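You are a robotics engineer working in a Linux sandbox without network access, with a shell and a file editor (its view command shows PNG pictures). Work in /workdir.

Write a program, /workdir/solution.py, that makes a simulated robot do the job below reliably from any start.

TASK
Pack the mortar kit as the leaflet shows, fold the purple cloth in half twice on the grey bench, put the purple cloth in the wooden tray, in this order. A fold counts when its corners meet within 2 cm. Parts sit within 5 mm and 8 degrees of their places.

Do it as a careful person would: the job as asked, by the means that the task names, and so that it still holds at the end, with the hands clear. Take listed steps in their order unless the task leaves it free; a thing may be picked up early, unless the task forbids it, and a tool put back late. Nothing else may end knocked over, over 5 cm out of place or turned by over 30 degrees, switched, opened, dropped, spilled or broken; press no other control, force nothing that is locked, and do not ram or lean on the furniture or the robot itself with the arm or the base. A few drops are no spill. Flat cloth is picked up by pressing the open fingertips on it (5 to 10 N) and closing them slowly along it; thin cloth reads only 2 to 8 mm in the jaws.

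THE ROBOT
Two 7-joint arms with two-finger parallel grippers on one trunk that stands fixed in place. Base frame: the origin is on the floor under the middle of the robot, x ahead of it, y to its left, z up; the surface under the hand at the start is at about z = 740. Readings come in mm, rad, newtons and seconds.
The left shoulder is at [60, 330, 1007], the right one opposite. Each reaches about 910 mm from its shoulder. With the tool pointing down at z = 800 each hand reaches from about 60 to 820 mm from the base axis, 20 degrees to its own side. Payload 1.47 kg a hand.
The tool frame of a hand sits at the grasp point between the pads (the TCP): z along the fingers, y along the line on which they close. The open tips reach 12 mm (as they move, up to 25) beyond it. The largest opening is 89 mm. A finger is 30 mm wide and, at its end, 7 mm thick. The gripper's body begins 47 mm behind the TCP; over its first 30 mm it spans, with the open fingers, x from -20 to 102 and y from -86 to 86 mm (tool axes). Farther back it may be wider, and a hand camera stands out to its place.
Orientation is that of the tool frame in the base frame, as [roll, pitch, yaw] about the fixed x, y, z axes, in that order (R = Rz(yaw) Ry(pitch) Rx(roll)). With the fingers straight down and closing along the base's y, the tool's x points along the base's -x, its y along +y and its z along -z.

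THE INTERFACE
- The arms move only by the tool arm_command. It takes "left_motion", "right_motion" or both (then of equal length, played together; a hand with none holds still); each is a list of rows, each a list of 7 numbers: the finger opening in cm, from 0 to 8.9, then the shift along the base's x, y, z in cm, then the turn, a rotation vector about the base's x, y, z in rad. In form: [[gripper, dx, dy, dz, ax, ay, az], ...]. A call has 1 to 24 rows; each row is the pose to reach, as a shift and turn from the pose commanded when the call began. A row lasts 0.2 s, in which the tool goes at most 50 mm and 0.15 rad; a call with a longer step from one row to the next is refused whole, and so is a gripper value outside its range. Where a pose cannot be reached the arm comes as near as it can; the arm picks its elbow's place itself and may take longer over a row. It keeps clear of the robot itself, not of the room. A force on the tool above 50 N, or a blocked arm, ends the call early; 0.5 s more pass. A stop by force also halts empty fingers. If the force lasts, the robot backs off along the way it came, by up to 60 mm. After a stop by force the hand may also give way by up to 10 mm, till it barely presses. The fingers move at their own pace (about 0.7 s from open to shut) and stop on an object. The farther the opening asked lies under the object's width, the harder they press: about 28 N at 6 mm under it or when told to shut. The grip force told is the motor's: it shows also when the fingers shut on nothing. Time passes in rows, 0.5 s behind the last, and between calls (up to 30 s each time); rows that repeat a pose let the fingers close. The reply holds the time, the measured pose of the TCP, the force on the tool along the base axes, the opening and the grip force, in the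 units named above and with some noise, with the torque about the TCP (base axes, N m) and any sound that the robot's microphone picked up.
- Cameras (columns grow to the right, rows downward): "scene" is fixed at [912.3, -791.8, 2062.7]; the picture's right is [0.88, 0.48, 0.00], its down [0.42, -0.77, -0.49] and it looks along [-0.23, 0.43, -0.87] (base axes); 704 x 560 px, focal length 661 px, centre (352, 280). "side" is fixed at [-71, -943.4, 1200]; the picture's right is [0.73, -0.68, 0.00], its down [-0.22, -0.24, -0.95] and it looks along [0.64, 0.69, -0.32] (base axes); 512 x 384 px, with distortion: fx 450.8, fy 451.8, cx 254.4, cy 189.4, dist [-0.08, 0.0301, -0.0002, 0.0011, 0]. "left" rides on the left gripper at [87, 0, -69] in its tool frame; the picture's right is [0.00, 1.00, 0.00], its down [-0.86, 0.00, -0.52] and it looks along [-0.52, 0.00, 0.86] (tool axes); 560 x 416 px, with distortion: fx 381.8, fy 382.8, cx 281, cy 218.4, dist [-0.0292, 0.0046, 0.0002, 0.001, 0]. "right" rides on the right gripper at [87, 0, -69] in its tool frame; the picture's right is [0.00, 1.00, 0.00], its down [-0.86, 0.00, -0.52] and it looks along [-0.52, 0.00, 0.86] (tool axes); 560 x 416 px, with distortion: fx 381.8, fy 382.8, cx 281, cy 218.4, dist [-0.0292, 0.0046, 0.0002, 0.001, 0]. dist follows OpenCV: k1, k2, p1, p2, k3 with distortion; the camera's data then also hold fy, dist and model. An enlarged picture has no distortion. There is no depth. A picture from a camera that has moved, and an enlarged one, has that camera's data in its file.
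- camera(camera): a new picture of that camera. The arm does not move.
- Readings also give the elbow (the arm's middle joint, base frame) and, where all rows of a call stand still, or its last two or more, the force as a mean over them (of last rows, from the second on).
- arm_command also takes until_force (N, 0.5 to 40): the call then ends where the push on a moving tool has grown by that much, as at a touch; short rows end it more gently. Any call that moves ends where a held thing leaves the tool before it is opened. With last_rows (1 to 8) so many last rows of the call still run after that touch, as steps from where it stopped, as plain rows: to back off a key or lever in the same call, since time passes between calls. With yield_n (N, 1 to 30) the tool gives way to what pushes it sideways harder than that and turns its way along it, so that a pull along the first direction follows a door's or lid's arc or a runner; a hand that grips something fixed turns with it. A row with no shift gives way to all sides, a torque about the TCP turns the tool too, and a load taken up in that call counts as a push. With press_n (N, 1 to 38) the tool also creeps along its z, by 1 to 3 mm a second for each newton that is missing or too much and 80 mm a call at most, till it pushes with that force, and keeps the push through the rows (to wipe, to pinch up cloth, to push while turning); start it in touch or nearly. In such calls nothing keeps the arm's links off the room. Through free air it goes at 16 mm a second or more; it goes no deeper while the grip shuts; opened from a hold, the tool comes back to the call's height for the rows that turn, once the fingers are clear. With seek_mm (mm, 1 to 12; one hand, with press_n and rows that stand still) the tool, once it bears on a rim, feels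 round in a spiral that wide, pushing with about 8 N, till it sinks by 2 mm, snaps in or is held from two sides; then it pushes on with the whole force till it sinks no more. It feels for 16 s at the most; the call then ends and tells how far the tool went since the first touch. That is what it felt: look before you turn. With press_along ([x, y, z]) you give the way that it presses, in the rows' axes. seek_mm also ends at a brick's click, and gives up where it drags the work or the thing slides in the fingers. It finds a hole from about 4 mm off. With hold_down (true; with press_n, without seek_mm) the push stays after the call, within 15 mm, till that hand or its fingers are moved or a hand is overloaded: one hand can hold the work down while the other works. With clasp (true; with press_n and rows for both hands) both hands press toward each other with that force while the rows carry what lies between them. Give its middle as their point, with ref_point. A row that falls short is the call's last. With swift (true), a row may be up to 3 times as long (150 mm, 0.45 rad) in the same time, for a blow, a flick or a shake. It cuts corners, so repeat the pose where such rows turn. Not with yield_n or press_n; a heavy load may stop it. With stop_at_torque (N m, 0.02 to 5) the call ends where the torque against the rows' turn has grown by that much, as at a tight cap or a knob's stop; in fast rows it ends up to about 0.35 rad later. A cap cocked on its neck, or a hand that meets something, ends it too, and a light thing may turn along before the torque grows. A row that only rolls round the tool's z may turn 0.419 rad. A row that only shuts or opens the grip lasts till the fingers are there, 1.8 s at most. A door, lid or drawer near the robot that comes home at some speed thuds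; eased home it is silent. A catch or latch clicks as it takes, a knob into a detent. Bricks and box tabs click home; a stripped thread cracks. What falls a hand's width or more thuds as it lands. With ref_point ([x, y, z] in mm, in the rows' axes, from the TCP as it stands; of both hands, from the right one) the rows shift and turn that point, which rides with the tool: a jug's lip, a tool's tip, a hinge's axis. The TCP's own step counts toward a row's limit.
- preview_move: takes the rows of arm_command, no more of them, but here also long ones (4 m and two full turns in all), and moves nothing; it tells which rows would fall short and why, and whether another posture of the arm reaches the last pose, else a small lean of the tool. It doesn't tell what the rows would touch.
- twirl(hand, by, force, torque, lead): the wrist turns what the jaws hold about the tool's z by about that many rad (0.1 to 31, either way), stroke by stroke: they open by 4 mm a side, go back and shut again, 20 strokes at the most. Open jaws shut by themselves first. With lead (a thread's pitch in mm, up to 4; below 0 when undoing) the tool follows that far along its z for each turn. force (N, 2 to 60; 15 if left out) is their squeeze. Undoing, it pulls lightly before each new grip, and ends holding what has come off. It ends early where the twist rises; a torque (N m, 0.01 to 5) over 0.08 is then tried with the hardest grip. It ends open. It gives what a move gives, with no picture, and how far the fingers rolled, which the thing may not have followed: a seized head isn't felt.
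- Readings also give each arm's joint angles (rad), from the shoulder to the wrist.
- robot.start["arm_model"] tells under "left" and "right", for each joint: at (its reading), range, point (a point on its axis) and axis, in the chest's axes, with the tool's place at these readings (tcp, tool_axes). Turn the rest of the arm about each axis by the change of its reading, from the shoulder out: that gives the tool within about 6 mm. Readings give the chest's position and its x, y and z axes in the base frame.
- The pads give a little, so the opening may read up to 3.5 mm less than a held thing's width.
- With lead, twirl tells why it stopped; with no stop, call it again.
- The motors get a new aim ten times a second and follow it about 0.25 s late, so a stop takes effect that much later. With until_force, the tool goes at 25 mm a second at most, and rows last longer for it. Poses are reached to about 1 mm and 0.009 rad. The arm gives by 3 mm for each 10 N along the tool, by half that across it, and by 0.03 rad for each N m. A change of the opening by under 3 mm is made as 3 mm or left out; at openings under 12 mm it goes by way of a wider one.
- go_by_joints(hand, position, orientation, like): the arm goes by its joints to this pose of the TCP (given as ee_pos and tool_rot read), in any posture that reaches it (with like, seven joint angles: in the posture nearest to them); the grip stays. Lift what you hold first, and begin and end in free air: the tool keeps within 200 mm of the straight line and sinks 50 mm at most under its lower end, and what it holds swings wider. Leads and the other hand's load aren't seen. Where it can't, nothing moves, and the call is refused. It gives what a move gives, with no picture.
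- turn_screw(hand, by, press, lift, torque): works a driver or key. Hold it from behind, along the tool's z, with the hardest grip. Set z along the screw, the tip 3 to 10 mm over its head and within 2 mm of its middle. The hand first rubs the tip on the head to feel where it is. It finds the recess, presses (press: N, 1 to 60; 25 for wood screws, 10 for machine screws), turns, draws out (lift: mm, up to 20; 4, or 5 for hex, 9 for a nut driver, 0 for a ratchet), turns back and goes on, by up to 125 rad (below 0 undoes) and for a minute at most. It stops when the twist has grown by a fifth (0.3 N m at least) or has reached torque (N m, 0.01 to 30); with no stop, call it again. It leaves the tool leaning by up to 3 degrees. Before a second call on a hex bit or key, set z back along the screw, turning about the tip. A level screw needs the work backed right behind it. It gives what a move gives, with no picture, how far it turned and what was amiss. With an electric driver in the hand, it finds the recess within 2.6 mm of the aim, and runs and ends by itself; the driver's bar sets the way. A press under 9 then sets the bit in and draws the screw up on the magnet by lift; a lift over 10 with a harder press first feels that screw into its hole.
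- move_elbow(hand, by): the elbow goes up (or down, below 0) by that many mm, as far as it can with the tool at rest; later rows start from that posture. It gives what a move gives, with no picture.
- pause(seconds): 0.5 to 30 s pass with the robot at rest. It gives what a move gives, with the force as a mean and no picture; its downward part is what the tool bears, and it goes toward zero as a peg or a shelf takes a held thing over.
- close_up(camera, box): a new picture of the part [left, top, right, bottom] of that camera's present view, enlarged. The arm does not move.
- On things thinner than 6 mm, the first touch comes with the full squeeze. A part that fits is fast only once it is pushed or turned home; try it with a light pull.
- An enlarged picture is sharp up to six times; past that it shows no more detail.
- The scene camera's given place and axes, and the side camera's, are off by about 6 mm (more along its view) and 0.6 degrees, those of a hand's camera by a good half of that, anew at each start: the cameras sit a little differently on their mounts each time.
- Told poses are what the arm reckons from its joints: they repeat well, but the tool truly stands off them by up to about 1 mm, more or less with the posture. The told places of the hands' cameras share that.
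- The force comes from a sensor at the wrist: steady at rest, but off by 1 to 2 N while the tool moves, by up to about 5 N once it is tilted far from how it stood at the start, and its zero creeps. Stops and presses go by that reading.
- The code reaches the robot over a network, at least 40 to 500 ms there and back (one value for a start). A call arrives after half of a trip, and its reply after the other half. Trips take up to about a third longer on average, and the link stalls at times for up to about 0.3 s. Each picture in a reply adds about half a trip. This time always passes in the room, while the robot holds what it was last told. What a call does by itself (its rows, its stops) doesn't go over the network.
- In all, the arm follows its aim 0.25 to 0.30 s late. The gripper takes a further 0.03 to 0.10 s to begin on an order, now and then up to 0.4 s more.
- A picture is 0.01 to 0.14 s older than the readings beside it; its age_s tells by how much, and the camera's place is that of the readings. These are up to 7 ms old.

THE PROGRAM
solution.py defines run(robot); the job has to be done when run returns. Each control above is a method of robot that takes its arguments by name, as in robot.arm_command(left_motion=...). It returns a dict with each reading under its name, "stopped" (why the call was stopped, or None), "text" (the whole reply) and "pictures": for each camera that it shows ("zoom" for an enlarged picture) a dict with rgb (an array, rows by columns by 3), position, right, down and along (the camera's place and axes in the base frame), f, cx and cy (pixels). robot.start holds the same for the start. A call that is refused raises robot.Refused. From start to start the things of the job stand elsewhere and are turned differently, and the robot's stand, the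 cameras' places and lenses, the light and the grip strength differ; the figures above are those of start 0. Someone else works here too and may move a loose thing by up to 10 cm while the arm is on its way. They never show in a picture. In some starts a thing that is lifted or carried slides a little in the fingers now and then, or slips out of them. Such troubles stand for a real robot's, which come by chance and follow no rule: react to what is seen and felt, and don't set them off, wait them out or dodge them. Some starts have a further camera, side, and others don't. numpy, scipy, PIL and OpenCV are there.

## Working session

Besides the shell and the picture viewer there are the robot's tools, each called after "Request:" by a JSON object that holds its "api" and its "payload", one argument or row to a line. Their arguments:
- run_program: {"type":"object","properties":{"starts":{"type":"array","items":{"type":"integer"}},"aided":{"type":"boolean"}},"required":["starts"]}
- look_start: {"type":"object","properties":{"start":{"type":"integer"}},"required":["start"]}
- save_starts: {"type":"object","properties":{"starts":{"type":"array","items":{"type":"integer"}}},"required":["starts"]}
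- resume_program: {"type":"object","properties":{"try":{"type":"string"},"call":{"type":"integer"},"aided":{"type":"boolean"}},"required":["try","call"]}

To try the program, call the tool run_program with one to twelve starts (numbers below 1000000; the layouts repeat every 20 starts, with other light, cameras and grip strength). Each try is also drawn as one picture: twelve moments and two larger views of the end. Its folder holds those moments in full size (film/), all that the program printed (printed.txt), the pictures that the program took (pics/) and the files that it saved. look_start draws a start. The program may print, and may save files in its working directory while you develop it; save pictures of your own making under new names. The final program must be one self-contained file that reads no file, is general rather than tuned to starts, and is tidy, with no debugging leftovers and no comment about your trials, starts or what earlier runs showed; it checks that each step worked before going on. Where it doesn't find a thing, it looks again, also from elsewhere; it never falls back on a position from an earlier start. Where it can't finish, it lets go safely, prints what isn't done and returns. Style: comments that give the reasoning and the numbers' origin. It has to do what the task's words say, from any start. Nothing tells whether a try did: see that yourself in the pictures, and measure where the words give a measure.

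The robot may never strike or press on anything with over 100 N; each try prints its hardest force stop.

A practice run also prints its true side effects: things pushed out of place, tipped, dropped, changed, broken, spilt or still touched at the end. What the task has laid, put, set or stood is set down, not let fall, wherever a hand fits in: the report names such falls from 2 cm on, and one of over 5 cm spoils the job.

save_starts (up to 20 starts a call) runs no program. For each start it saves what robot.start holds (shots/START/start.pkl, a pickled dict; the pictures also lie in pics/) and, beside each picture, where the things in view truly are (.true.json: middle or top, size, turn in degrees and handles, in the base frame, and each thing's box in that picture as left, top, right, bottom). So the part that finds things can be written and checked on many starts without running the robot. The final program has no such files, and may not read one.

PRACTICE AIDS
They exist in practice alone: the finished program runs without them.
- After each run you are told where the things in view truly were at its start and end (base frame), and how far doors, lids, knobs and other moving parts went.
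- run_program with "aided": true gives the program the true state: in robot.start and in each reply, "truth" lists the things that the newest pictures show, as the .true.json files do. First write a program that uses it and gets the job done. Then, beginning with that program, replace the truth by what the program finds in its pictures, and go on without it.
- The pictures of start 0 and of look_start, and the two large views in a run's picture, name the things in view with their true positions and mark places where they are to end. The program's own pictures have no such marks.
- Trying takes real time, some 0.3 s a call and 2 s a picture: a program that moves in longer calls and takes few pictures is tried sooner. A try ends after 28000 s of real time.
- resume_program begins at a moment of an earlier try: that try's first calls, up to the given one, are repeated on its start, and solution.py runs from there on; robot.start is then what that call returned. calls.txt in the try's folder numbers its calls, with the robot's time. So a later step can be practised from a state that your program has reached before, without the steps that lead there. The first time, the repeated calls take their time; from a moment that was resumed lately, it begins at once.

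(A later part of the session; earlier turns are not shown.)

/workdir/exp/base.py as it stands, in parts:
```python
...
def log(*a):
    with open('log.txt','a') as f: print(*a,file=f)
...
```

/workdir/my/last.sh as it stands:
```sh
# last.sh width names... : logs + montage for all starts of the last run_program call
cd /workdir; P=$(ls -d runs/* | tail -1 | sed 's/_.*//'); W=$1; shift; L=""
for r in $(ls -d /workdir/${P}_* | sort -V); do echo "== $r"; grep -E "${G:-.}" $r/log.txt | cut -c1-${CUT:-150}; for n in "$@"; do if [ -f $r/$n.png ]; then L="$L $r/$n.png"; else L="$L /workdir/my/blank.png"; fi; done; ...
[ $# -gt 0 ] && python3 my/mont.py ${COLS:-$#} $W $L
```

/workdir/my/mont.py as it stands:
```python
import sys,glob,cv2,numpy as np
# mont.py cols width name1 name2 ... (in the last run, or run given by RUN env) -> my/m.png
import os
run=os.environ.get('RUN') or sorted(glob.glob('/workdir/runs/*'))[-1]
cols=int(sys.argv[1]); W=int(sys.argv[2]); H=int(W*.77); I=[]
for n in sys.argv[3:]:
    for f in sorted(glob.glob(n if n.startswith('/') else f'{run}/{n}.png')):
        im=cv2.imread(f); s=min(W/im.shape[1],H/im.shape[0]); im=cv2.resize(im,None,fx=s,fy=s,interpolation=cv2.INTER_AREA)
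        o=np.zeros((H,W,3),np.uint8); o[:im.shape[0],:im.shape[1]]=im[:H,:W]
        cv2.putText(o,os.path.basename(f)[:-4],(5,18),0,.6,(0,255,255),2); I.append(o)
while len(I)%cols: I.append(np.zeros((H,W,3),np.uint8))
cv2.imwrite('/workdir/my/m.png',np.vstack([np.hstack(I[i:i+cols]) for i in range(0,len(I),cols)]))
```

Request:
{"api": "run_program", "payload": {
  "starts": [1,3,15,16,8,19,5,10],
  "aided": true
}}

```text
start 1: the program ran to its end; ended at 120 s after 57 calls; force stops 0; side effects: none; picture: runs/018_start1/film.png
truly, at the start (base frame, mm): brass mortar middle [526.0, 528.0, 762.0], turned -14.0 degrees; cup sieve middle [450.0, 276.0, 754.0], turned 8.0 degrees; knobbed cover middle [378.0, 105.0, 754.0], turned 73.0 degrees; brass pestle middle [371.0, 436.0, 751.0], turned -60.0 degrees; small brush middle [315.0, 214.0, 747.0], turned 116.0 degrees; powder scoop middle [346.0, -62.0, 748.0], turned -166.0 degrees; purple cloth middle [565.0, -69.0, 741.0], its own corners [[407.0, -245.0, 741.0], [689.0, -263.0, 741.0], [717.0, 100.0, 741.0], [434.0, 117.0, 741.0]], 100% lying open; grey bench top [620.0, -50.0, 740.0], turned -90.0 degrees; wipe tray top [612.0, -449.0, 745.0], turned -116.0 degrees; wooden tray middle [612.0, -449.0, 755.0], turned -116.0 degrees; kit board middle [587.0, 278.0, 754.0], turned -90.0 degrees
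truly, at the end (base frame, mm): brass mortar middle [526.0, 528.0, 762.0], turned -14.0 degrees; cup sieve middle [450.0, 276.0, 754.0], turned 8.0 degrees; knobbed cover middle [378.0, 105.0, 754.0], turned 73.0 degrees; brass pestle middle [371.0, 436.0, 751.0], turned -60.0 degrees; small brush middle [315.0, 214.0, 747.0], turned 116.0 degrees; powder scoop middle [346.0, -62.0, 748.0], turned -166.0 degrees; purple cloth middle [607.0, -463.0, 751.0], its own corners [[708.0, -427.0, 754.0], [703.0, -415.0, 754.0], [703.0, -412.0, 748.0], [700.0, -414.0, 746.0]], 27% lying open; grey bench top [620.0, -50.0, 740.0], turned -90.0 degrees; wipe tray top [612.0, -449.0, 745.0], turned -116.0 degrees; wooden tray middle [612.0, -449.0, 755.0], turned -116.0 degrees; kit board middle [587.0, 278.0, 754.0], turned -90.0 degrees

start 3: the program ran to its end; ended at 111 s after 52 calls; force stops 0; side effects: none; picture: runs/018_start3/film.png
truly, at the start (base frame, mm): brass mortar middle [375.0, 322.0, 762.0], turned 92.0 degrees; cup sieve middle [344.0, 179.0, 754.0], turned 82.0 degrees; knobbed cover middle [440.0, 198.0, 754.0], turned 95.0 degrees; brass pestle middle [414.0, 492.0, 751.0], turned 23.0 degrees; small brush middle [299.0, 288.0, 747.0], turned -96.0 degrees; powder scoop middle [352.0, -54.0, 748.0], turned 166.0 degrees; purple cloth middle [565.0, -69.0, 741.0], its own corners [[406.0, -246.0, 741.0], [689.0, -263.0, 741.0], [717.0, 99.0, 741.0], [434.0, 117.0, 741.0]], 100% lying open; grey bench top [620.0, -50.0, 740.0], turned -90.0 degrees; wipe tray top [592.0, -436.0, 745.0], turned -105.0 degrees; kit board middle [587.0, 278.0, 754.0], turned -90.0 degrees
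truly, at the end (base frame, mm): brass mortar middle [375.0, 322.0, 762.0], turned 92.0 degrees; cup sieve middle [344.0, 179.0, 754.0], turned 82.0 degrees; knobbed cover middle [440.0, 198.0, 754.0], turned 95.0 degrees; brass pestle middle [414.0, 492.0, 751.0], turned 23.0 degrees; small brush middle [299.0, 288.0, 747.0], turned -96.0 degrees; powder scoop middle [352.0, -54.0, 748.0], turned 166.0 degrees; purple cloth middle [585.0, -446.0, 754.0], its own corners [[681.0, -417.0, 749.0], [668.0, -399.0, 752.0], [667.0, -391.0, 746.0], [613.0, -332.0, 763.0]], 26% lying open; grey bench top [620.0, -50.0, 740.0], turned -90.0 degrees; wipe tray top [592.0, -436.0, 745.0], turned -105.0 degrees; wooden tray middle [592.0, -436.0, 755.0], turned -105.0 degrees; kit board middle [587.0, 278.0, 754.0], turned -90.0 degrees; kit leaflet middle [813.0, 338.0, 873.0], turned -90.0 degrees

start 15: the program ran to its end; ended at 115 s after 57 calls; force stops 0; side effects: none; picture: runs/018_start15/film.png
truly, at the start (base frame, mm): brass mortar middle [337.0, 468.0, 762.0], turned -6.0 degrees; cup sieve middle [515.0, 455.0, 754.0], turned 116.0 degrees; knobbed cover middle [415.0, 151.0, 754.0], turned 178.0 degrees; brass pestle middle [416.0, 332.0, 751.0], turned 128.0 degrees; small brush middle [305.0, 149.0, 747.0], turned 94.0 degrees; powder scoop middle [379.0, 33.0, 748.0], turned 115.0 degrees; purple cloth middle [564.0, -79.0, 741.0], its own corners [[403.0, -253.0, 741.0], [685.0, -274.0, 741.0], [718.0, 87.0, 741.0], [436.0, 108.0, 741.0]], 100% lying open; grey bench top [620.0, -50.0, 740.0], turned -90.0 degrees; wipe tray top [545.0, -454.0, 745.0], turned -119.0 degrees; kit board middle [587.0, 278.0, 754.0], turned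 -90.0 degrees; wooden tray middle [545.0, -454.0, 755.0], turned -119.0 degrees
truly, at the end (base frame, mm): brass mortar middle [337.0, 468.0, 762.0], turned -6.0 degrees; cup sieve middle [515.0, 455.0, 754.0], turned 116.0 degrees; knobbed cover middle [415.0, 151.0, 754.0], turned 178.0 degrees; brass pestle middle [416.0, 332.0, 751.0], turned 128.0 degrees; small brush middle [305.0, 149.0, 747.0], turned 94.0 degrees; powder scoop middle [379.0, 33.0, 748.0], turned 115.0 degrees; purple cloth middle [528.0, -419.0, 751.0], its own corners [[644.0, -438.0, 747.0], [615.0, -373.0, 769.0], [616.0, -372.0, 769.0], [615.0, -371.0, 760.0]], 30% lying open; grey bench top [620.0, -50.0, 740.0], turned -90.0 degrees; wipe tray top [545.0, -454.0, 745.0], turned -119.0 degrees; wooden tray middle [545.0, -454.0, 755.0], turned -119.0 degrees; kit board middle [587.0, 278.0, 754.0], turned -90.0 degrees

start 16: the program ran to its end; ended at 117 s after 57 calls; force stops 0; side effects: none; picture: runs/018_start16/film.png
truly, at the start (base frame, mm): brass mortar middle [458.0, 472.0, 762.0], turned -68.0 degrees; cup sieve middle [437.0, 280.0, 754.0], turned 90.0 degrees; knobbed cover middle [346.0, 174.0, 754.0], turned 167.0 degrees; brass pestle middle [378.0, 336.0, 751.0], turned 83.0 degrees; small brush middle [292.0, 335.0, 747.0], turned 119.0 degrees; powder scoop middle [369.0, 0.0, 748.0], turned -2.0 degrees; purple cloth middle [578.0, -48.0, 741.0], its own corners [[411.0, -216.0, 741.0], [692.0, -248.0, 741.0], [738.0, 113.0, 741.0], [457.0, 144.0, 741.0]], 100% lying open; grey bench top [620.0, -50.0, 740.0], turned -90.0 degrees; wipe tray top [618.0, -420.0, 745.0], turned -105.0 degrees; kit board middle [587.0,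 278.0, 754.0], turned -90.0 degrees; kit leaflet middle [803.0, 382.0, 873.0], turned -86.0 degrees; wooden tray middle [618.0, -420.0, 755.0], turned -105.0 degrees
truly, at the end (base frame, mm): brass mortar middle [458.0, 472.0, 762.0], turned -68.0 degrees; cup sieve middle [437.0, 280.0, 754.0], turned 90.0 degrees; knobbed cover middle [346.0, 174.0, 754.0], turned 167.0 degrees; brass pestle middle [378.0, 336.0, 751.0], turned 83.0 degrees; small brush middle [292.0, 335.0, 747.0], turned 119.0 degrees; powder scoop middle [369.0, 0.0, 748.0], turned -2.0 degrees; purple cloth middle [619.0, -413.0, 751.0], its own corners [[722.0, -393.0, 748.0], [700.0, -333.0, 752.0], [695.0, -332.0, 748.0], [691.0, -342.0, 746.0]], 28% lying open; grey bench top [620.0, -50.0, 740.0], turned -90.0 degrees; wipe tray top [618.0, -420.0, 745.0], turned -105.0 degrees; wooden tray middle [618.0, -420.0, 755.0], turned -105.0 degrees; kit board middle [587.0, 278.0, 754.0], turned -90.0 degrees; kit leaflet middle [803.0, 382.0, 873.0], turned -86.0 degrees

start 8: the program ran to its end; ended at 106 s after 57 calls; force stops 0; side effects: none; picture: runs/018_start8/film.png
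truly, at the start (base frame, mm): brass mortar middle [469.0, 489.0, 762.0], turned 50.0 degrees; cup sieve middle [410.0, 322.0, 754.0], turned 80.0 degrees; knobbed cover middle [425.0, 239.0, 754.0], turned 88.0 degrees; brass pestle middle [389.0, 463.0, 751.0], turned -92.0 degrees; small brush middle [337.0, 242.0, 747.0], turned 85.0 degrees; powder scoop middle [335.0, 117.0, 748.0], turned -145.0 degrees; purple cloth middle [578.0, -1.0, 741.0], its own corners [[412.0, -170.0, 741.0], [693.0, -200.0, 741.0], [738.0, 160.0, 741.0], [456.0, 191.0, 741.0]], 100% lying open; grey bench top [620.0, 0.0, 740.0], turned -90.0 degrees; wipe tray top [612.0, -380.0, 745.0], turned -97.0 degrees; kit board middle [587.0, 328.0, 754.0], turned -90.0 degrees
truly, at the end (base frame, mm): brass mortar middle [469.0, 489.0, 762.0], turned 50.0 degrees; cup sieve middle [410.0, 322.0, 754.0], turned 80.0 degrees; knobbed cover middle [425.0, 239.0, 754.0], turned 88.0 degrees; brass pestle middle [389.0, 463.0, 751.0], turned -92.0 degrees; small brush middle [337.0, 242.0, 747.0], turned 85.0 degrees; powder scoop middle [335.0, 117.0, 748.0], turned -145.0 degrees; purple cloth middle [584.0, -322.0, 757.0], its own corners [[540.0, -247.0, 741.0], [537.0, -256.0, 743.0], [540.0, -307.0, 746.0], [648.0, -351.0, 746.0]], 34% lying open; grey bench top [620.0, 0.0, 740.0], turned -90.0 degrees; wipe tray top [612.0, -380.0, 745.0], turned -97.0 degrees; wooden tray middle [612.0, -380.0, 755.0], turned -97.0 degrees; kit board middle [587.0, 328.0, 754.0], turned -90.0 degrees

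start 19: the program ran to its end; ended at 114 s after 57 calls; force stops 0; side effects: none; picture: runs/018_start19/film.png
truly, at the start (base frame, mm): brass mortar middle [446.0, 418.0, 762.0], turned 20.0 degrees; cup sieve middle [393.0, 317.0, 754.0], turned 90.0 degrees; knobbed cover middle [434.0, 240.0, 754.0], turned 85.0 degrees; brass pestle middle [363.0, 476.0, 751.0], turned -90.0 degrees; small brush middle [313.0, 196.0, 747.0], turned -64.0 degrees; powder scoop middle [342.0, -1.0, 748.0], turned -173.0 degrees; purple cloth middle [567.0, -1.0, 741.0], its own corners [[399.0, -168.0, 741.0], [680.0, -201.0, 741.0], [728.0, 159.0, 741.0], [446.0, 191.0, 741.0]], 100% lying open; grey bench top [620.0, 0.0, 740.0], turned -90.0 degrees; wipe tray top [531.0, -381.0, 745.0], turned -115.0 degrees; kit board middle [587.0, 328.0, 754.0], turned -90.0 degrees; wooden tray middle [531.0, -381.0, 755.0], turned -115.0 degrees
truly, at the end (base frame, mm): brass mortar middle [446.0, 418.0, 762.0], turned 20.0 degrees; cup sieve middle [393.0, 317.0, 754.0], turned 90.0 degrees; knobbed cover middle [434.0, 240.0, 754.0], turned 85.0 degrees; brass pestle middle [363.0, 476.0, 751.0], turned -90.0 degrees; small brush middle [313.0, 196.0, 747.0], turned -64.0 degrees; powder scoop middle [342.0, -1.0, 748.0], turned -173.0 degrees; purple cloth middle [526.0, -377.0, 756.0], its own corners [[576.0, -319.0, 747.0], [543.0, -490.0, 746.0], [548.0, -487.0, 755.0], [554.0, -475.0, 757.0]], 25% lying open; grey bench top [620.0, 0.0, 740.0], turned -90.0 degrees; wipe tray top [531.0, -381.0, 745.0], turned -115.0 degrees; wooden tray middle [531.0, -381.0, 755.0], turned -115.0 degrees; kit board middle [587.0, 328.0, 754.0], turned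 -90.0 degrees

start 5: the program ran to its end; ended at 127 s after 57 calls; force stops 0; side effects: none; picture: runs/018_start5/film.png
truly, at the start (base frame, mm): brass mortar middle [502.0, 554.0, 762.0], turned 138.0 degrees; cup sieve middle [370.0, 390.0, 754.0], turned 82.0 degrees; knobbed cover middle [381.0, 518.0, 754.0], turned -54.0 degrees; brass pestle middle [275.0, 330.0, 751.0], turned -92.0 degrees; small brush middle [412.0, 248.0, 747.0], turned -106.0 degrees; powder scoop middle [337.0, 135.0, 748.0], turned 90.0 degrees; purple cloth middle [591.0, 18.0, 741.0], its own corners [[435.0, -160.0, 741.0], [718.0, -174.0, 741.0], [741.0, 189.0, 741.0], [458.0, 202.0, 741.0]], 100% lying open; grey bench top [620.0, 0.0, 740.0], turned -90.0 degrees; wipe tray top [550.0, -375.0, 745.0], turned -71.0 degrees; kit board middle [587.0, 328.0, 754.0], turned -90.0 degrees; kit leaflet middle [804.0, 410.0, 873.0], turned -85.0 degrees; wooden tray middle [550.0, -375.0, 755.0], turned -71.0 degrees
truly, at the end (base frame, mm): brass mortar middle [502.0, 554.0, 762.0], turned 138.0 degrees; cup sieve middle [370.0, 390.0, 754.0], turned 82.0 degrees; knobbed cover middle [381.0, 518.0, 754.0], turned -54.0 degrees; brass pestle middle [275.0, 330.0, 751.0], turned -92.0 degrees; small brush middle [412.0, 248.0, 747.0], turned -106.0 degrees; powder scoop middle [337.0, 135.0, 748.0], turned 90.0 degrees; purple cloth middle [547.0, -405.0, 752.0], its own corners [[596.0, -316.0, 757.0], [584.0, -306.0, 752.0], [573.0, -296.0, 748.0], [573.0, -300.0, 746.0]], 27% lying open; grey bench top [620.0, 0.0, 740.0], turned -90.0 degrees; wipe tray top [552.0, -381.0, 745.0], turned -71.0 degrees; wooden tray middle [552.0, -381.0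, 755.0], turned -71.0 degrees; kit board middle [588.0, 334.0, 754.0], turned -91.0 degrees; kit leaflet middle [804.0, 410.0, 873.0], turned -85.0 degrees

start 10: the program ran to its end; ended at 122 s after 57 calls; force stops 0; side effects: none; picture: runs/018_start10/film.png
truly, at the start (base frame, mm): brass mortar middle [491.0, 503.0, 762.0], turned 29.0 degrees; cup sieve middle [357.0, 312.0, 754.0], turned -93.0 degrees; knobbed cover middle [399.0, 228.0, 754.0], turned 104.0 degrees; brass pestle middle [344.0, 501.0, 751.0], turned -179.0 degrees; small brush middle [277.0, 216.0, 747.0], turned -86.0 degrees; powder scoop middle [311.0, 83.0, 748.0], turned 82.0 degrees; purple cloth middle [524.0, -45.0, 741.0], its own corners [[366.0, -222.0, 741.0], [649.0, -238.0, 741.0], [675.0, 124.0, 741.0], [393.0, 140.0, 741.0]], 100% lying open; grey bench top [570.0, -50.0, 740.0], turned -90.0 degrees; wipe tray top [448.0, -408.0, 745.0], turned -102.0 degrees; kit board middle [537.0, 278.0, 754.0], turned -90.0 degrees; wooden tray middle [448.0, -408.0, 755.0], turned -102.0 degrees
truly, at the end (base frame, mm): brass mortar middle [491.0, 503.0, 762.0], turned 29.0 degrees; cup sieve middle [357.0, 312.0, 754.0], turned -93.0 degrees; knobbed cover middle [399.0, 228.0, 754.0], turned 104.0 degrees; brass pestle middle [344.0, 501.0, 751.0], turned -179.0 degrees; small brush middle [277.0, 216.0, 747.0], turned -86.0 degrees; powder scoop middle [311.0, 83.0, 748.0], turned 82.0 degrees; purple cloth middle [469.0, -327.0, 758.0], its own corners [[578.0, -252.0, 741.0], [575.0, -251.0, 743.0], [491.0, -472.0, 746.0], [477.0, -477.0, 749.0]], 35% lying open; grey bench top [570.0, -50.0, 740.0], turned -90.0 degrees; wipe tray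 top [448.0, -408.0, 745.0], turned -102.0 degrees; wooden tray middle [448.0, -408.0, 755.0], turned -102.0 degrees; kit board middle [537.0, 278.0, 754.0], turned -90.0 degrees; kit leaflet middle [803.0, 294.0, 873.0], turned -95.0 degrees
```

```bash
cd /workdir; cat > my/rel.py <<'EOF'
import sys,re,glob,numpy as np
P=sorted(glob.glob('/workdir/runs/*'))[-1].split('_')[0]
for r in sorted(glob.glob(P+'_*'),key=lambda s:int(s.split('start')[1])):
    L=open(r+'/log.txt').read().split('\n'); print('==',r.split('/')[-1],L[0][:110])
    for l in L:
        m=re.match(r'(\w+) (\[\[.*?\]\]) top (\S+) open (\S+)',l)
        if m and m[1] in sys.argv[1:]:
            C=np.array(eval(m[2])); print('  ',m[1],int(max(np.linalg.norm(a-b) for a in C for b in C)),(C[:3]-C[3]).tolist(),'z3',C[3,2],'top',m[3],m[4])
        elif re.match(r'STOP|SHORT',l): print('  ',l[:100])
EOF
python3 my/rel.py r5 p3 u3 v3 r6;  G=xxx sh my/last.sh 250 r5 p3 u3 v3 r6 >/dev/null
```

```text
== 018_start1 {} {}
   r5 13 [[7, 5, 10], [7, 4, 6], [3, 4, 2]] z3 741 top 766.0 0.27
   p3 16 [[12, -7, 9], [5, 2, 8], [3, 3, 2]] z3 741 top 777.0 0.24
   u3 19 [[12, -12, 9], [6, 0, 8], [4, 3, 2]] z3 741 top 819.0 0.22
   v3 18 [[7, -14, 9], [2, -2, 8], [3, 1, 2]] z3 746 top 779.0 0.24
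   r6 17 [[8, -13, 8], [3, -1, 8], [3, 2, 2]] z3 746 top 779.0 0.27
== 018_start3 {'spots': (48, 14)} {'off': -26}
   r5 13 [[4, 4, 12], [6, 0, 4], [5, 4, 2]] z3 741 top 763.0 0.27
   p3 36 [[17, -28, 12], [7, -11, 10], [3, 4, 2]] z3 741 top 775.0 0.24
   u3 59 [[25, -54, 5], [16, -37, 9], [15, -22, 0]] z3 741 top 822.0 0.22
   v3 119 [[66, -99, -15], [54, -75, -14], [52, -65, -18]] z3 764 top 790.0 0.24
   r6 109 [[68, -85, -14], [55, -67, -11], [54, -59, -17]] z3 763 top 785.0 0.26
== 018_start5 {} {'W': 62, 'off': -6, 'at': 55}
   SHORT right [592. 186. 774.] [ 0.76  1.33 -0.04  0.47  0.04  1.34  0.8 ] t: 73.1 | left_ee_pos: [400
   r5 12 [[5, 1, 11], [7, 3, 7], [4, 5, 2]] z3 741 top 763.0 0.27
   p3 26 [[12, -18, 12], [7, -1, 8], [4, 5, 2]] z3 741 top 777.0 0.23
   u3 32 [[22, -18, 10], [11, -5, 7], [2, 6, 1]] z3 741 top 824.0 0.2
   v3 34 [[23, -17, 12], [11, -7, 7], [-1, 5, 2]] z3 746 top 788.0 0.23
   r6 31 [[23, -16, 11], [11, -6, 6], [0, 4, 2]] z3 746 top 778.0 0.27
== 018_start8 {'dir': -1} {'off': -12, 'at': 60}
   r5 167 [[0, -167, -8], [1, -163, -6], [9, -165, -3]] z3 749 top 774.0 0.29
   p3 157 [[-27, -153, -7], [-25, -149, -5], [-30, -155, -1]] z3 748 top 777.0 0.27
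   u3 127 [[-114, -58, 0], [-111, -55, 1], [-91, -89, 0]] z3 741 top 806.0 0.27
   v3 162 [[-106, 123, -5], [-108, 115, -3], [-107, 51, 2]] z3 746 top 780.0 0.35
   r6 150 [[-108, 104, -5], [-111, 95, -3], [-108, 44, 0]] z3 746 top 783.0 0.34
== 018_start10 {'dir': -1} {'mode': 'y', 'at': 60}
   r5 24 [[-7, -22, -7], [-7, -18, -5], [-1, -13, -4]] z3 748 top 776.0 0.28
   p3 25 [[11, -22, -8], [12, -17, -6], [12, -12, 1]] z3 749 top 774.0 0.25
   u3 50 [[37, 15, -30], [37, 19, -28], [0, -10, -24]] z3 771 top 814.0 0.24
   v3 250 [[109, 225, -8], [106, 226, -6], [16, 5, -3]] z3 749 top 788.0 0.32
   r6 246 [[101, 225, -8], [98, 226, -6], [14, 5, -3]] z3 749 top 789.0 0.35
== 018_start15 {'z': 10} {'at': 40}
   r5 13 [[7, -1, 11], [5, -1, 5], [4, 5, 2]] z3 741 top 762.0 0.28
   p3 47 [[31, -33, 8], [5, -2, 6], [4, 5, 2]] z3 741 top 767.0 0.28
   u3 88 [[38, -78, 0], [3, -4, 6], [4, 4, 2]] z3 741 top 812.0 0.28
   v3 80 [[25, -75, -12], [0, -3, 8], [2, -1, 9]] z3 759 top 774.0 0.3
   r6 74 [[29, -67, -13], [0, -2, 9], [1, -1, 9]] z3 760 top 770.0 0.3
== 018_start16 {'z': 18, 'sz': -8} {'mode': 'y'}
   r5 11 [[6, 0, 10], [7, 4, 7], [4, 4, 2]] z3 741 top 765.0 0.27
   p3 28 [[19, -19, 9], [6, 3, 7], [4, 4, 2]] z3 741 top 774.0 0.25
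   u3 54 [[44, -29, 1], [5, 7, 7], [2, 6, 2]] z3 741 top 813.0 0.24
   v3 69 [[30, -54, 1], [8, 9, 7], [3, 10, 2]] z3 746 top 781.0 0.27
   r6 66 [[31, -51, 2], [9, 9, 6], [4, 10, 2]] z3 746 top 776.0 0.28
== 018_start19 {'dir': -1} {'W': 44, 'off': 5, 'sh': 1, 'at': 60}
   r5 26 [[-9, -23, -9], [-8, -18, -7], [-1, -12, -6]] z3 750 top 775.0 0.27
   p3 72 [[-5, -64, -33], [-19, -52, -31], [-11, -34, 6]] z3 774 top 780.0 0.26
   u3 99 [[-12, -54, -83], [-31, -40, -29], [-22, -16, 5]] z3 824 top 830.0 0.24
   v3 168 [[11, 122, -33], [-34, -40, -31], [-22, -23, 6]] z3 785 top 791.0 0.23
   r6 174 [[22, 156, -10], [-11, -15, -11], [-6, -12, -2]] z3 757 top 777.0 0.25
```

View /workdir/my/m.png

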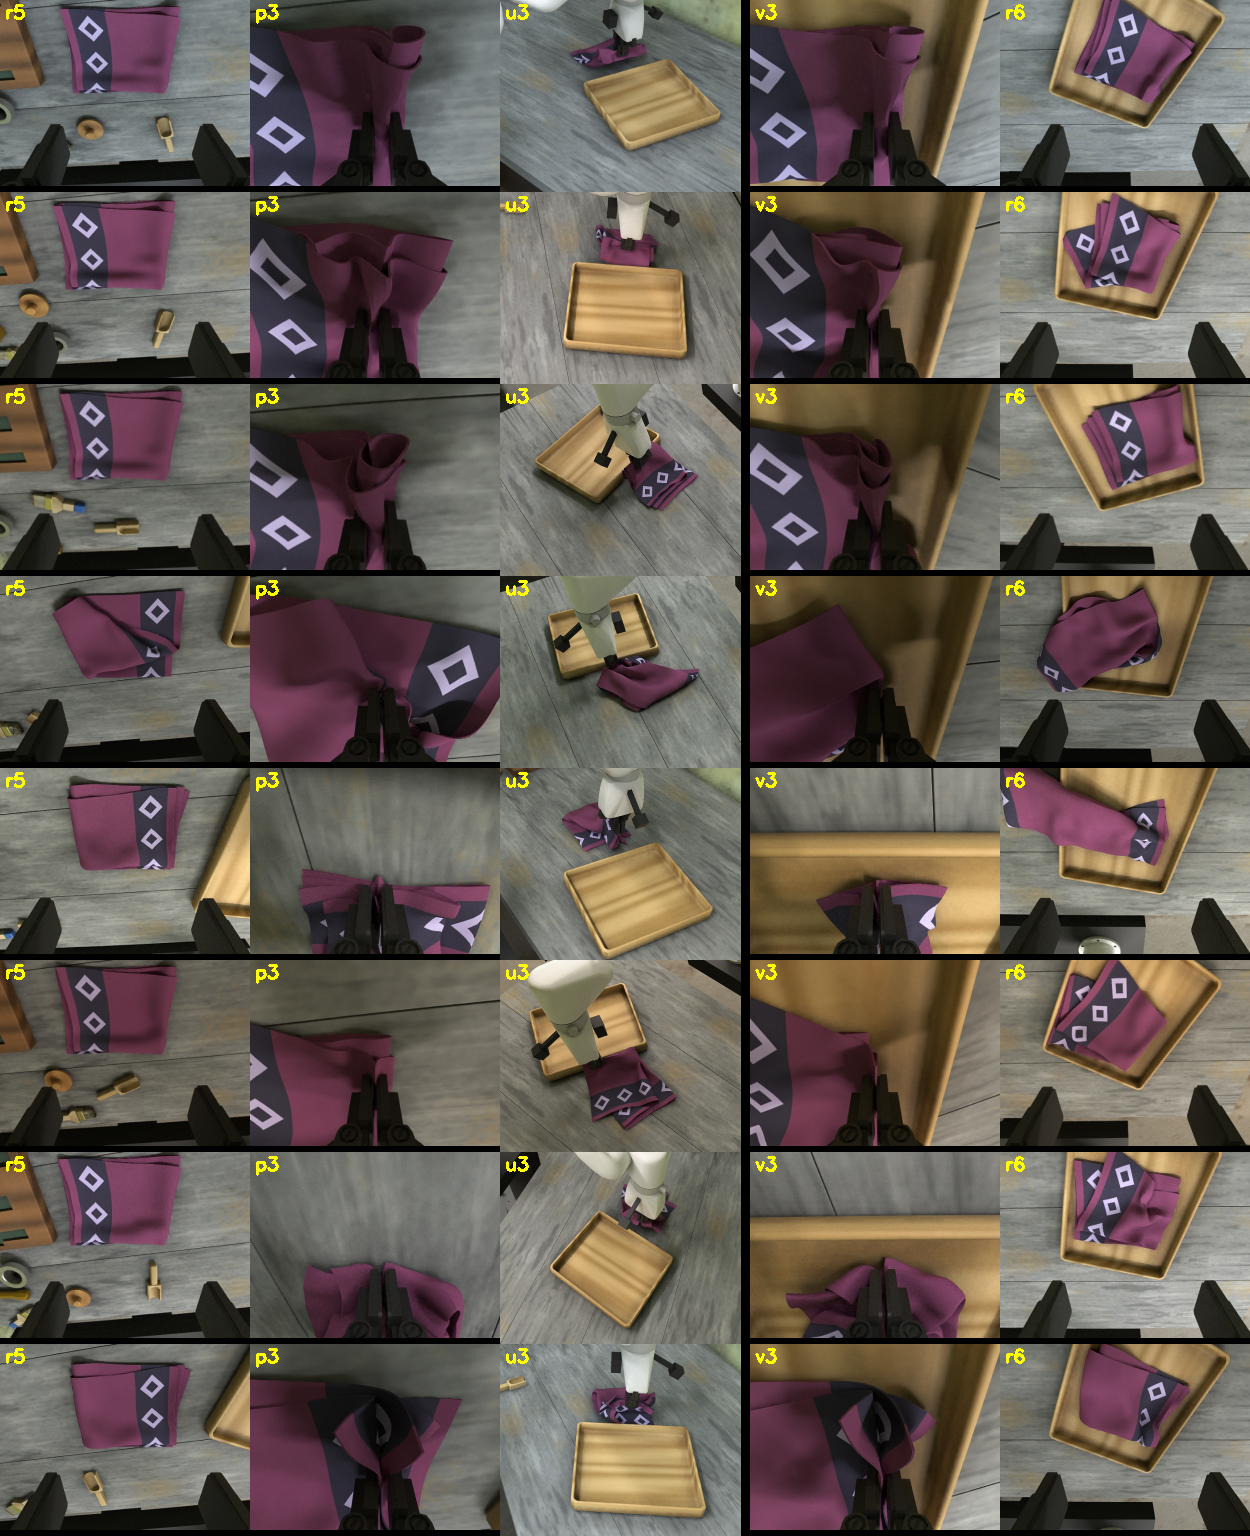

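```bash
cd /workdir && ls && cat exp/base.py
```

```text
exp
my
pics
runs
shots
solution.py
src
start0
import numpy as np, cv2, pickle, time
from scipy.spatial.transform import Rotation as Rot
def tool(yaw,lx=0.0,ly=0.0):
    # yaw: azimuth of the camera side; (lx,ly): degrees by which the fingers point toward +x, +y
    return Rot.from_rotvec([ly,-lx,0],degrees=True)*Rot.from_euler('z',yaw,degrees=True)*Rot.from_euler('x',180,degrees=True)
def log(*a):
    with open('log.txt','a') as f: print(*a,file=f)
TIP=np.array([0,0,25.])
def unit(v): return np.array(v)/np.linalg.norm(v)
def az(v): return np.degrees(np.arctan2(v[1],v[0]))
class Rig:
    # positions are those of the shut fingertips
    def __init__(s,robot):
        s.robot=robot; s.st=robot.start; s.open={'left':88.8,'right':88.8}
        s.ori={'left':np.array([-180.,0,0]),'right':np.array([180.,0,0])}
        if 'arm_model' not in s.st or s.st['t']>0:
          for h in s.ori:
                z=s.R(h).apply([0,0,1]); a=np.degrees(np.arccos(-z[2])); l=z[:2]/max(np.linalg.norm(z[:2]),1e-9)*a
                x=(Rot.from_rotvec([l[1],-l[0],0],degrees=True).inv()*s.R(h)).apply([1,0,0]); y=az(x)
                j7=np.degrees(s.st[h+'_joint angles'][6])*(1 if h=='left' else -1)
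                y+=360*round((j7-y)/360)
                s.ori[h]=np.r_[y,l]
                w=s.st[h+'_gripper_width']; s.open[h]=w if s.st[h+'_grasp_force']<5 else 0
        s.n=0
    def p(s,h): return np.array(s.st[h+'_ee_pos'])+s.R(h).apply(TIP)
    def R(s,h): return Rot.from_euler('xyz',s.st[h+'_tool_rot'])
    def path(s,paths,**kw):
        # paths: hand -> rows of [x,y,z,yaw,lx,ly,open]
        base={h:(np.array(s.st[h+'_ee_pos']),s.R(h)) for h in paths}
        n=len(next(iter(paths.values())))
        for i in range(0,n,24):
            a={}
            for h,P in paths.items():
                p0,R0=base[h]; rows=[]
                for v in P[i:i+24]:
                    R=tool(*v[3:6]); p=np.array(v[:3])-R.apply(TIP)
                    rows.append([float(np.clip(v[6]/10,0,8.9)),*((p-p0)/10),*(R*R0.inv()).as_rotvec()])
                a[h+'_motion']=rows; base[h]=(p,R); s.open[h]=v[6]; s.ori[h]=np.array(v[3:6])
            s.st=s.robot.arm_command(**a,**kw); s.n+=1
            for h in paths:
                if not s.st['stopped'] and 'press_n' not in kw and np.linalg.norm(base[h][0]-s.st[h+'_ee_pos'])>12: log('SHORT',h,np.round(base[h][0]),np.round(s.st[h+'_joint angles'],2),s.st['text'][:400].replace('\n',' | '))
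            if s.st['stopped']:
                if 'as much as was asked' not in s.st['stopped']: log('STOP',s.st['stopped'][:90])
                break
        return s.st
    def now(s,h):
        z=s.R(h).apply([0,0,1]); a=np.degrees(np.arccos(np.clip(-z[2],-1,1))); l=z[:2]/max(np.linalg.norm(z[:2]),1e-9)*a
        y=az((Rot.from_rotvec([l[1],-l[0],0],degrees=True).inv()*s.R(h)).apply([1,0,0])); y+=360*round((s.ori[h][0]-y)/360)
        o=np.r_[y,l]
        if np.abs(o-s.ori[h]).max()>1: s.ori[h]=o
        return np.r_[s.p(h),s.ori[h],s.open[h]]
    def go(s,step=40,rows=1,kw={},**T):
        A={};n=rows
        for h,t in T.items():
            a=s.now(h)
            b=np.r_[t.get('p',a[:3])+np.array(t.get('d',[0,0,0])),t.get('yaw',a[3]),t.get('lean',a[4:6]),t.get('open',a[6])]
            n=max(n,int(np.linalg.norm(b[:3]-a[:3])/step)+1,int(np.linalg.norm(b[3:6]-a[3:6])/7.3)+1)
            A[h]=(a,b)
        return s.path({h:np.linspace(a,b,n+1)[1:] for h,(a,b) in A.items()},**kw)
    def reset(s,h,p,yaw):
        sg=1 if h=='left' else -1; p=np.array(p,float)+[0,0,25]; d=p-[60,330*sg,1007]; b=np.arctan2(d[1],d[0])
        r,z=np.hypot(*d[:2])-76,d[2]+247; D=np.hypot(r,z); A,B=297.7,351.2
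        j2=np.pi/2-np.arctan2(z,r)-np.arccos((A*A+D*D-B*B)/(2*A*D))-.177; j4=3.541-np.arccos((A*A+B*B-D*D)/(2*A*B))
        like=[-sg*b,j2,0,j4,0,np.pi-j2-j4,sg*(np.radians(yaw)-b)]
        t=s.st['t']; s.st=s.robot.go_by_joints(hand=h,position=list(p),orientation=list(tool(yaw).as_euler('xyz')),like=like); s.n+=1
        s.ori[h]=np.array([yaw,0.,0]); log('reset',h,np.round(like,2),np.round(s.st[h+'_joint angles'],2),round(s.st['t']-t,1))
    def joints(s): log('J',*[np.round(s.st[h+'_joint angles'],2) for h in ('left','right')])
    def say(s,tag,*H):
        t=s.st; log(f"[{s.n}] {tag}",*[f"{h[0]}: p={np.round(s.p(h)).astype(int).tolist()} F={np.round(t[h+'_force']).astype(int).tolist()} w={t[h+'_gripper_width']}" for h in H or ('left','right')])
    def shot(s,name,cam='scene',box=None):
        r=s.robot.camera(camera=cam) if box is None else s.robot.close_up(camera=cam,box=[int(b) for b in box]); s.n+=1
        p=next(iter(r['pictures'].values())); cv2.imwrite(name+'.png',p['rgb'][:,:,::-1])
        s.T={t['name']:t for t in r.get('truth',[])}
        return p
    def corners(s,tag='',cam='scene',box=None):
        s.shot(tag,cam,box); c=s.T['purple cloth']; C=np.array(c['own_corners']); log(tag,C.astype(int).tolist(),'top',c['top_z'],'open',c.get('lies_open'),{k:v for k,v in c.items() if k not in('name','centre','corners','top_z','own_corners','lies_open','box')}); return C
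    def pinch(s,shift,force=7,n=6):
        for h in shift:
            s.go(step=2,kw=dict(until_force=3),**{h:dict(d=[0,0,-20])})
        P={}
        for h in shift:
            a=s.now(h); b=a.copy(); b[:3]+=shift[h]; b[6]=0
            P[h]=np.r_[[a]*4,np.linspace(a,b,n+1)[1:],[b]*3]
        s.path(P,press_n=force)
        s.say('pinched',*shift)
def proj(p,X):
    d=np.array(X,float)-p['position']; z=d@p['along']
    return np.stack([p['cx']+p['f']*(d@p['right'])/z,p['cy']+p['f']*(d@p['down'])/z],-1)
def boxof(p,X,m=20):
    u=proj(p,X); c=(u.min(0)+u.max(0))/2; h=max((u.max(0)-u.min(0))/2/[1.257,1])+m
    H,W=p['rgb'].shape[:2]
    return [max(0,c[0]-h*1.257),max(0,c[1]-h),min(W,c[0]+h*1.257),min(H,c[1]+h)]
KEY={376.1:0,419.1:1,388.4:2,395.3:3,402.0:4,490.0:5,450.5:6,422.9:7,364.7:8,433.8:9,395.4:10,407.1:11,406.1:12,464.7:13,406.4:14,404.9:15,475.1:16,425.0:17,430.6:18,381.0:19}
def layout(robot):
    x,y,z=robot.start['left_ee_pos']
    L={0:(376,109,1066),1:(419,196,1056),2:(388,49,1093),3:(395,241,1089),4:(402,230,1086),5:(490,443,1054),6:(450,287,989),7:(423,188,1035),8:(365,285,1093),9:(434,163,1063),10:(395,241.5,1093),11:(407,220,1047),12:(406,223,1086.6),13:(465,441,1019),14:(406,222,1074),15:(405,225,1086.8),16:(475,271,1001),17:(425,321,1042),18:(431,169,995),19:(381,262,1073)}
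    return min(L,key=lambda k:np.linalg.norm(np.array(L[k])-[x,y,z]))
```

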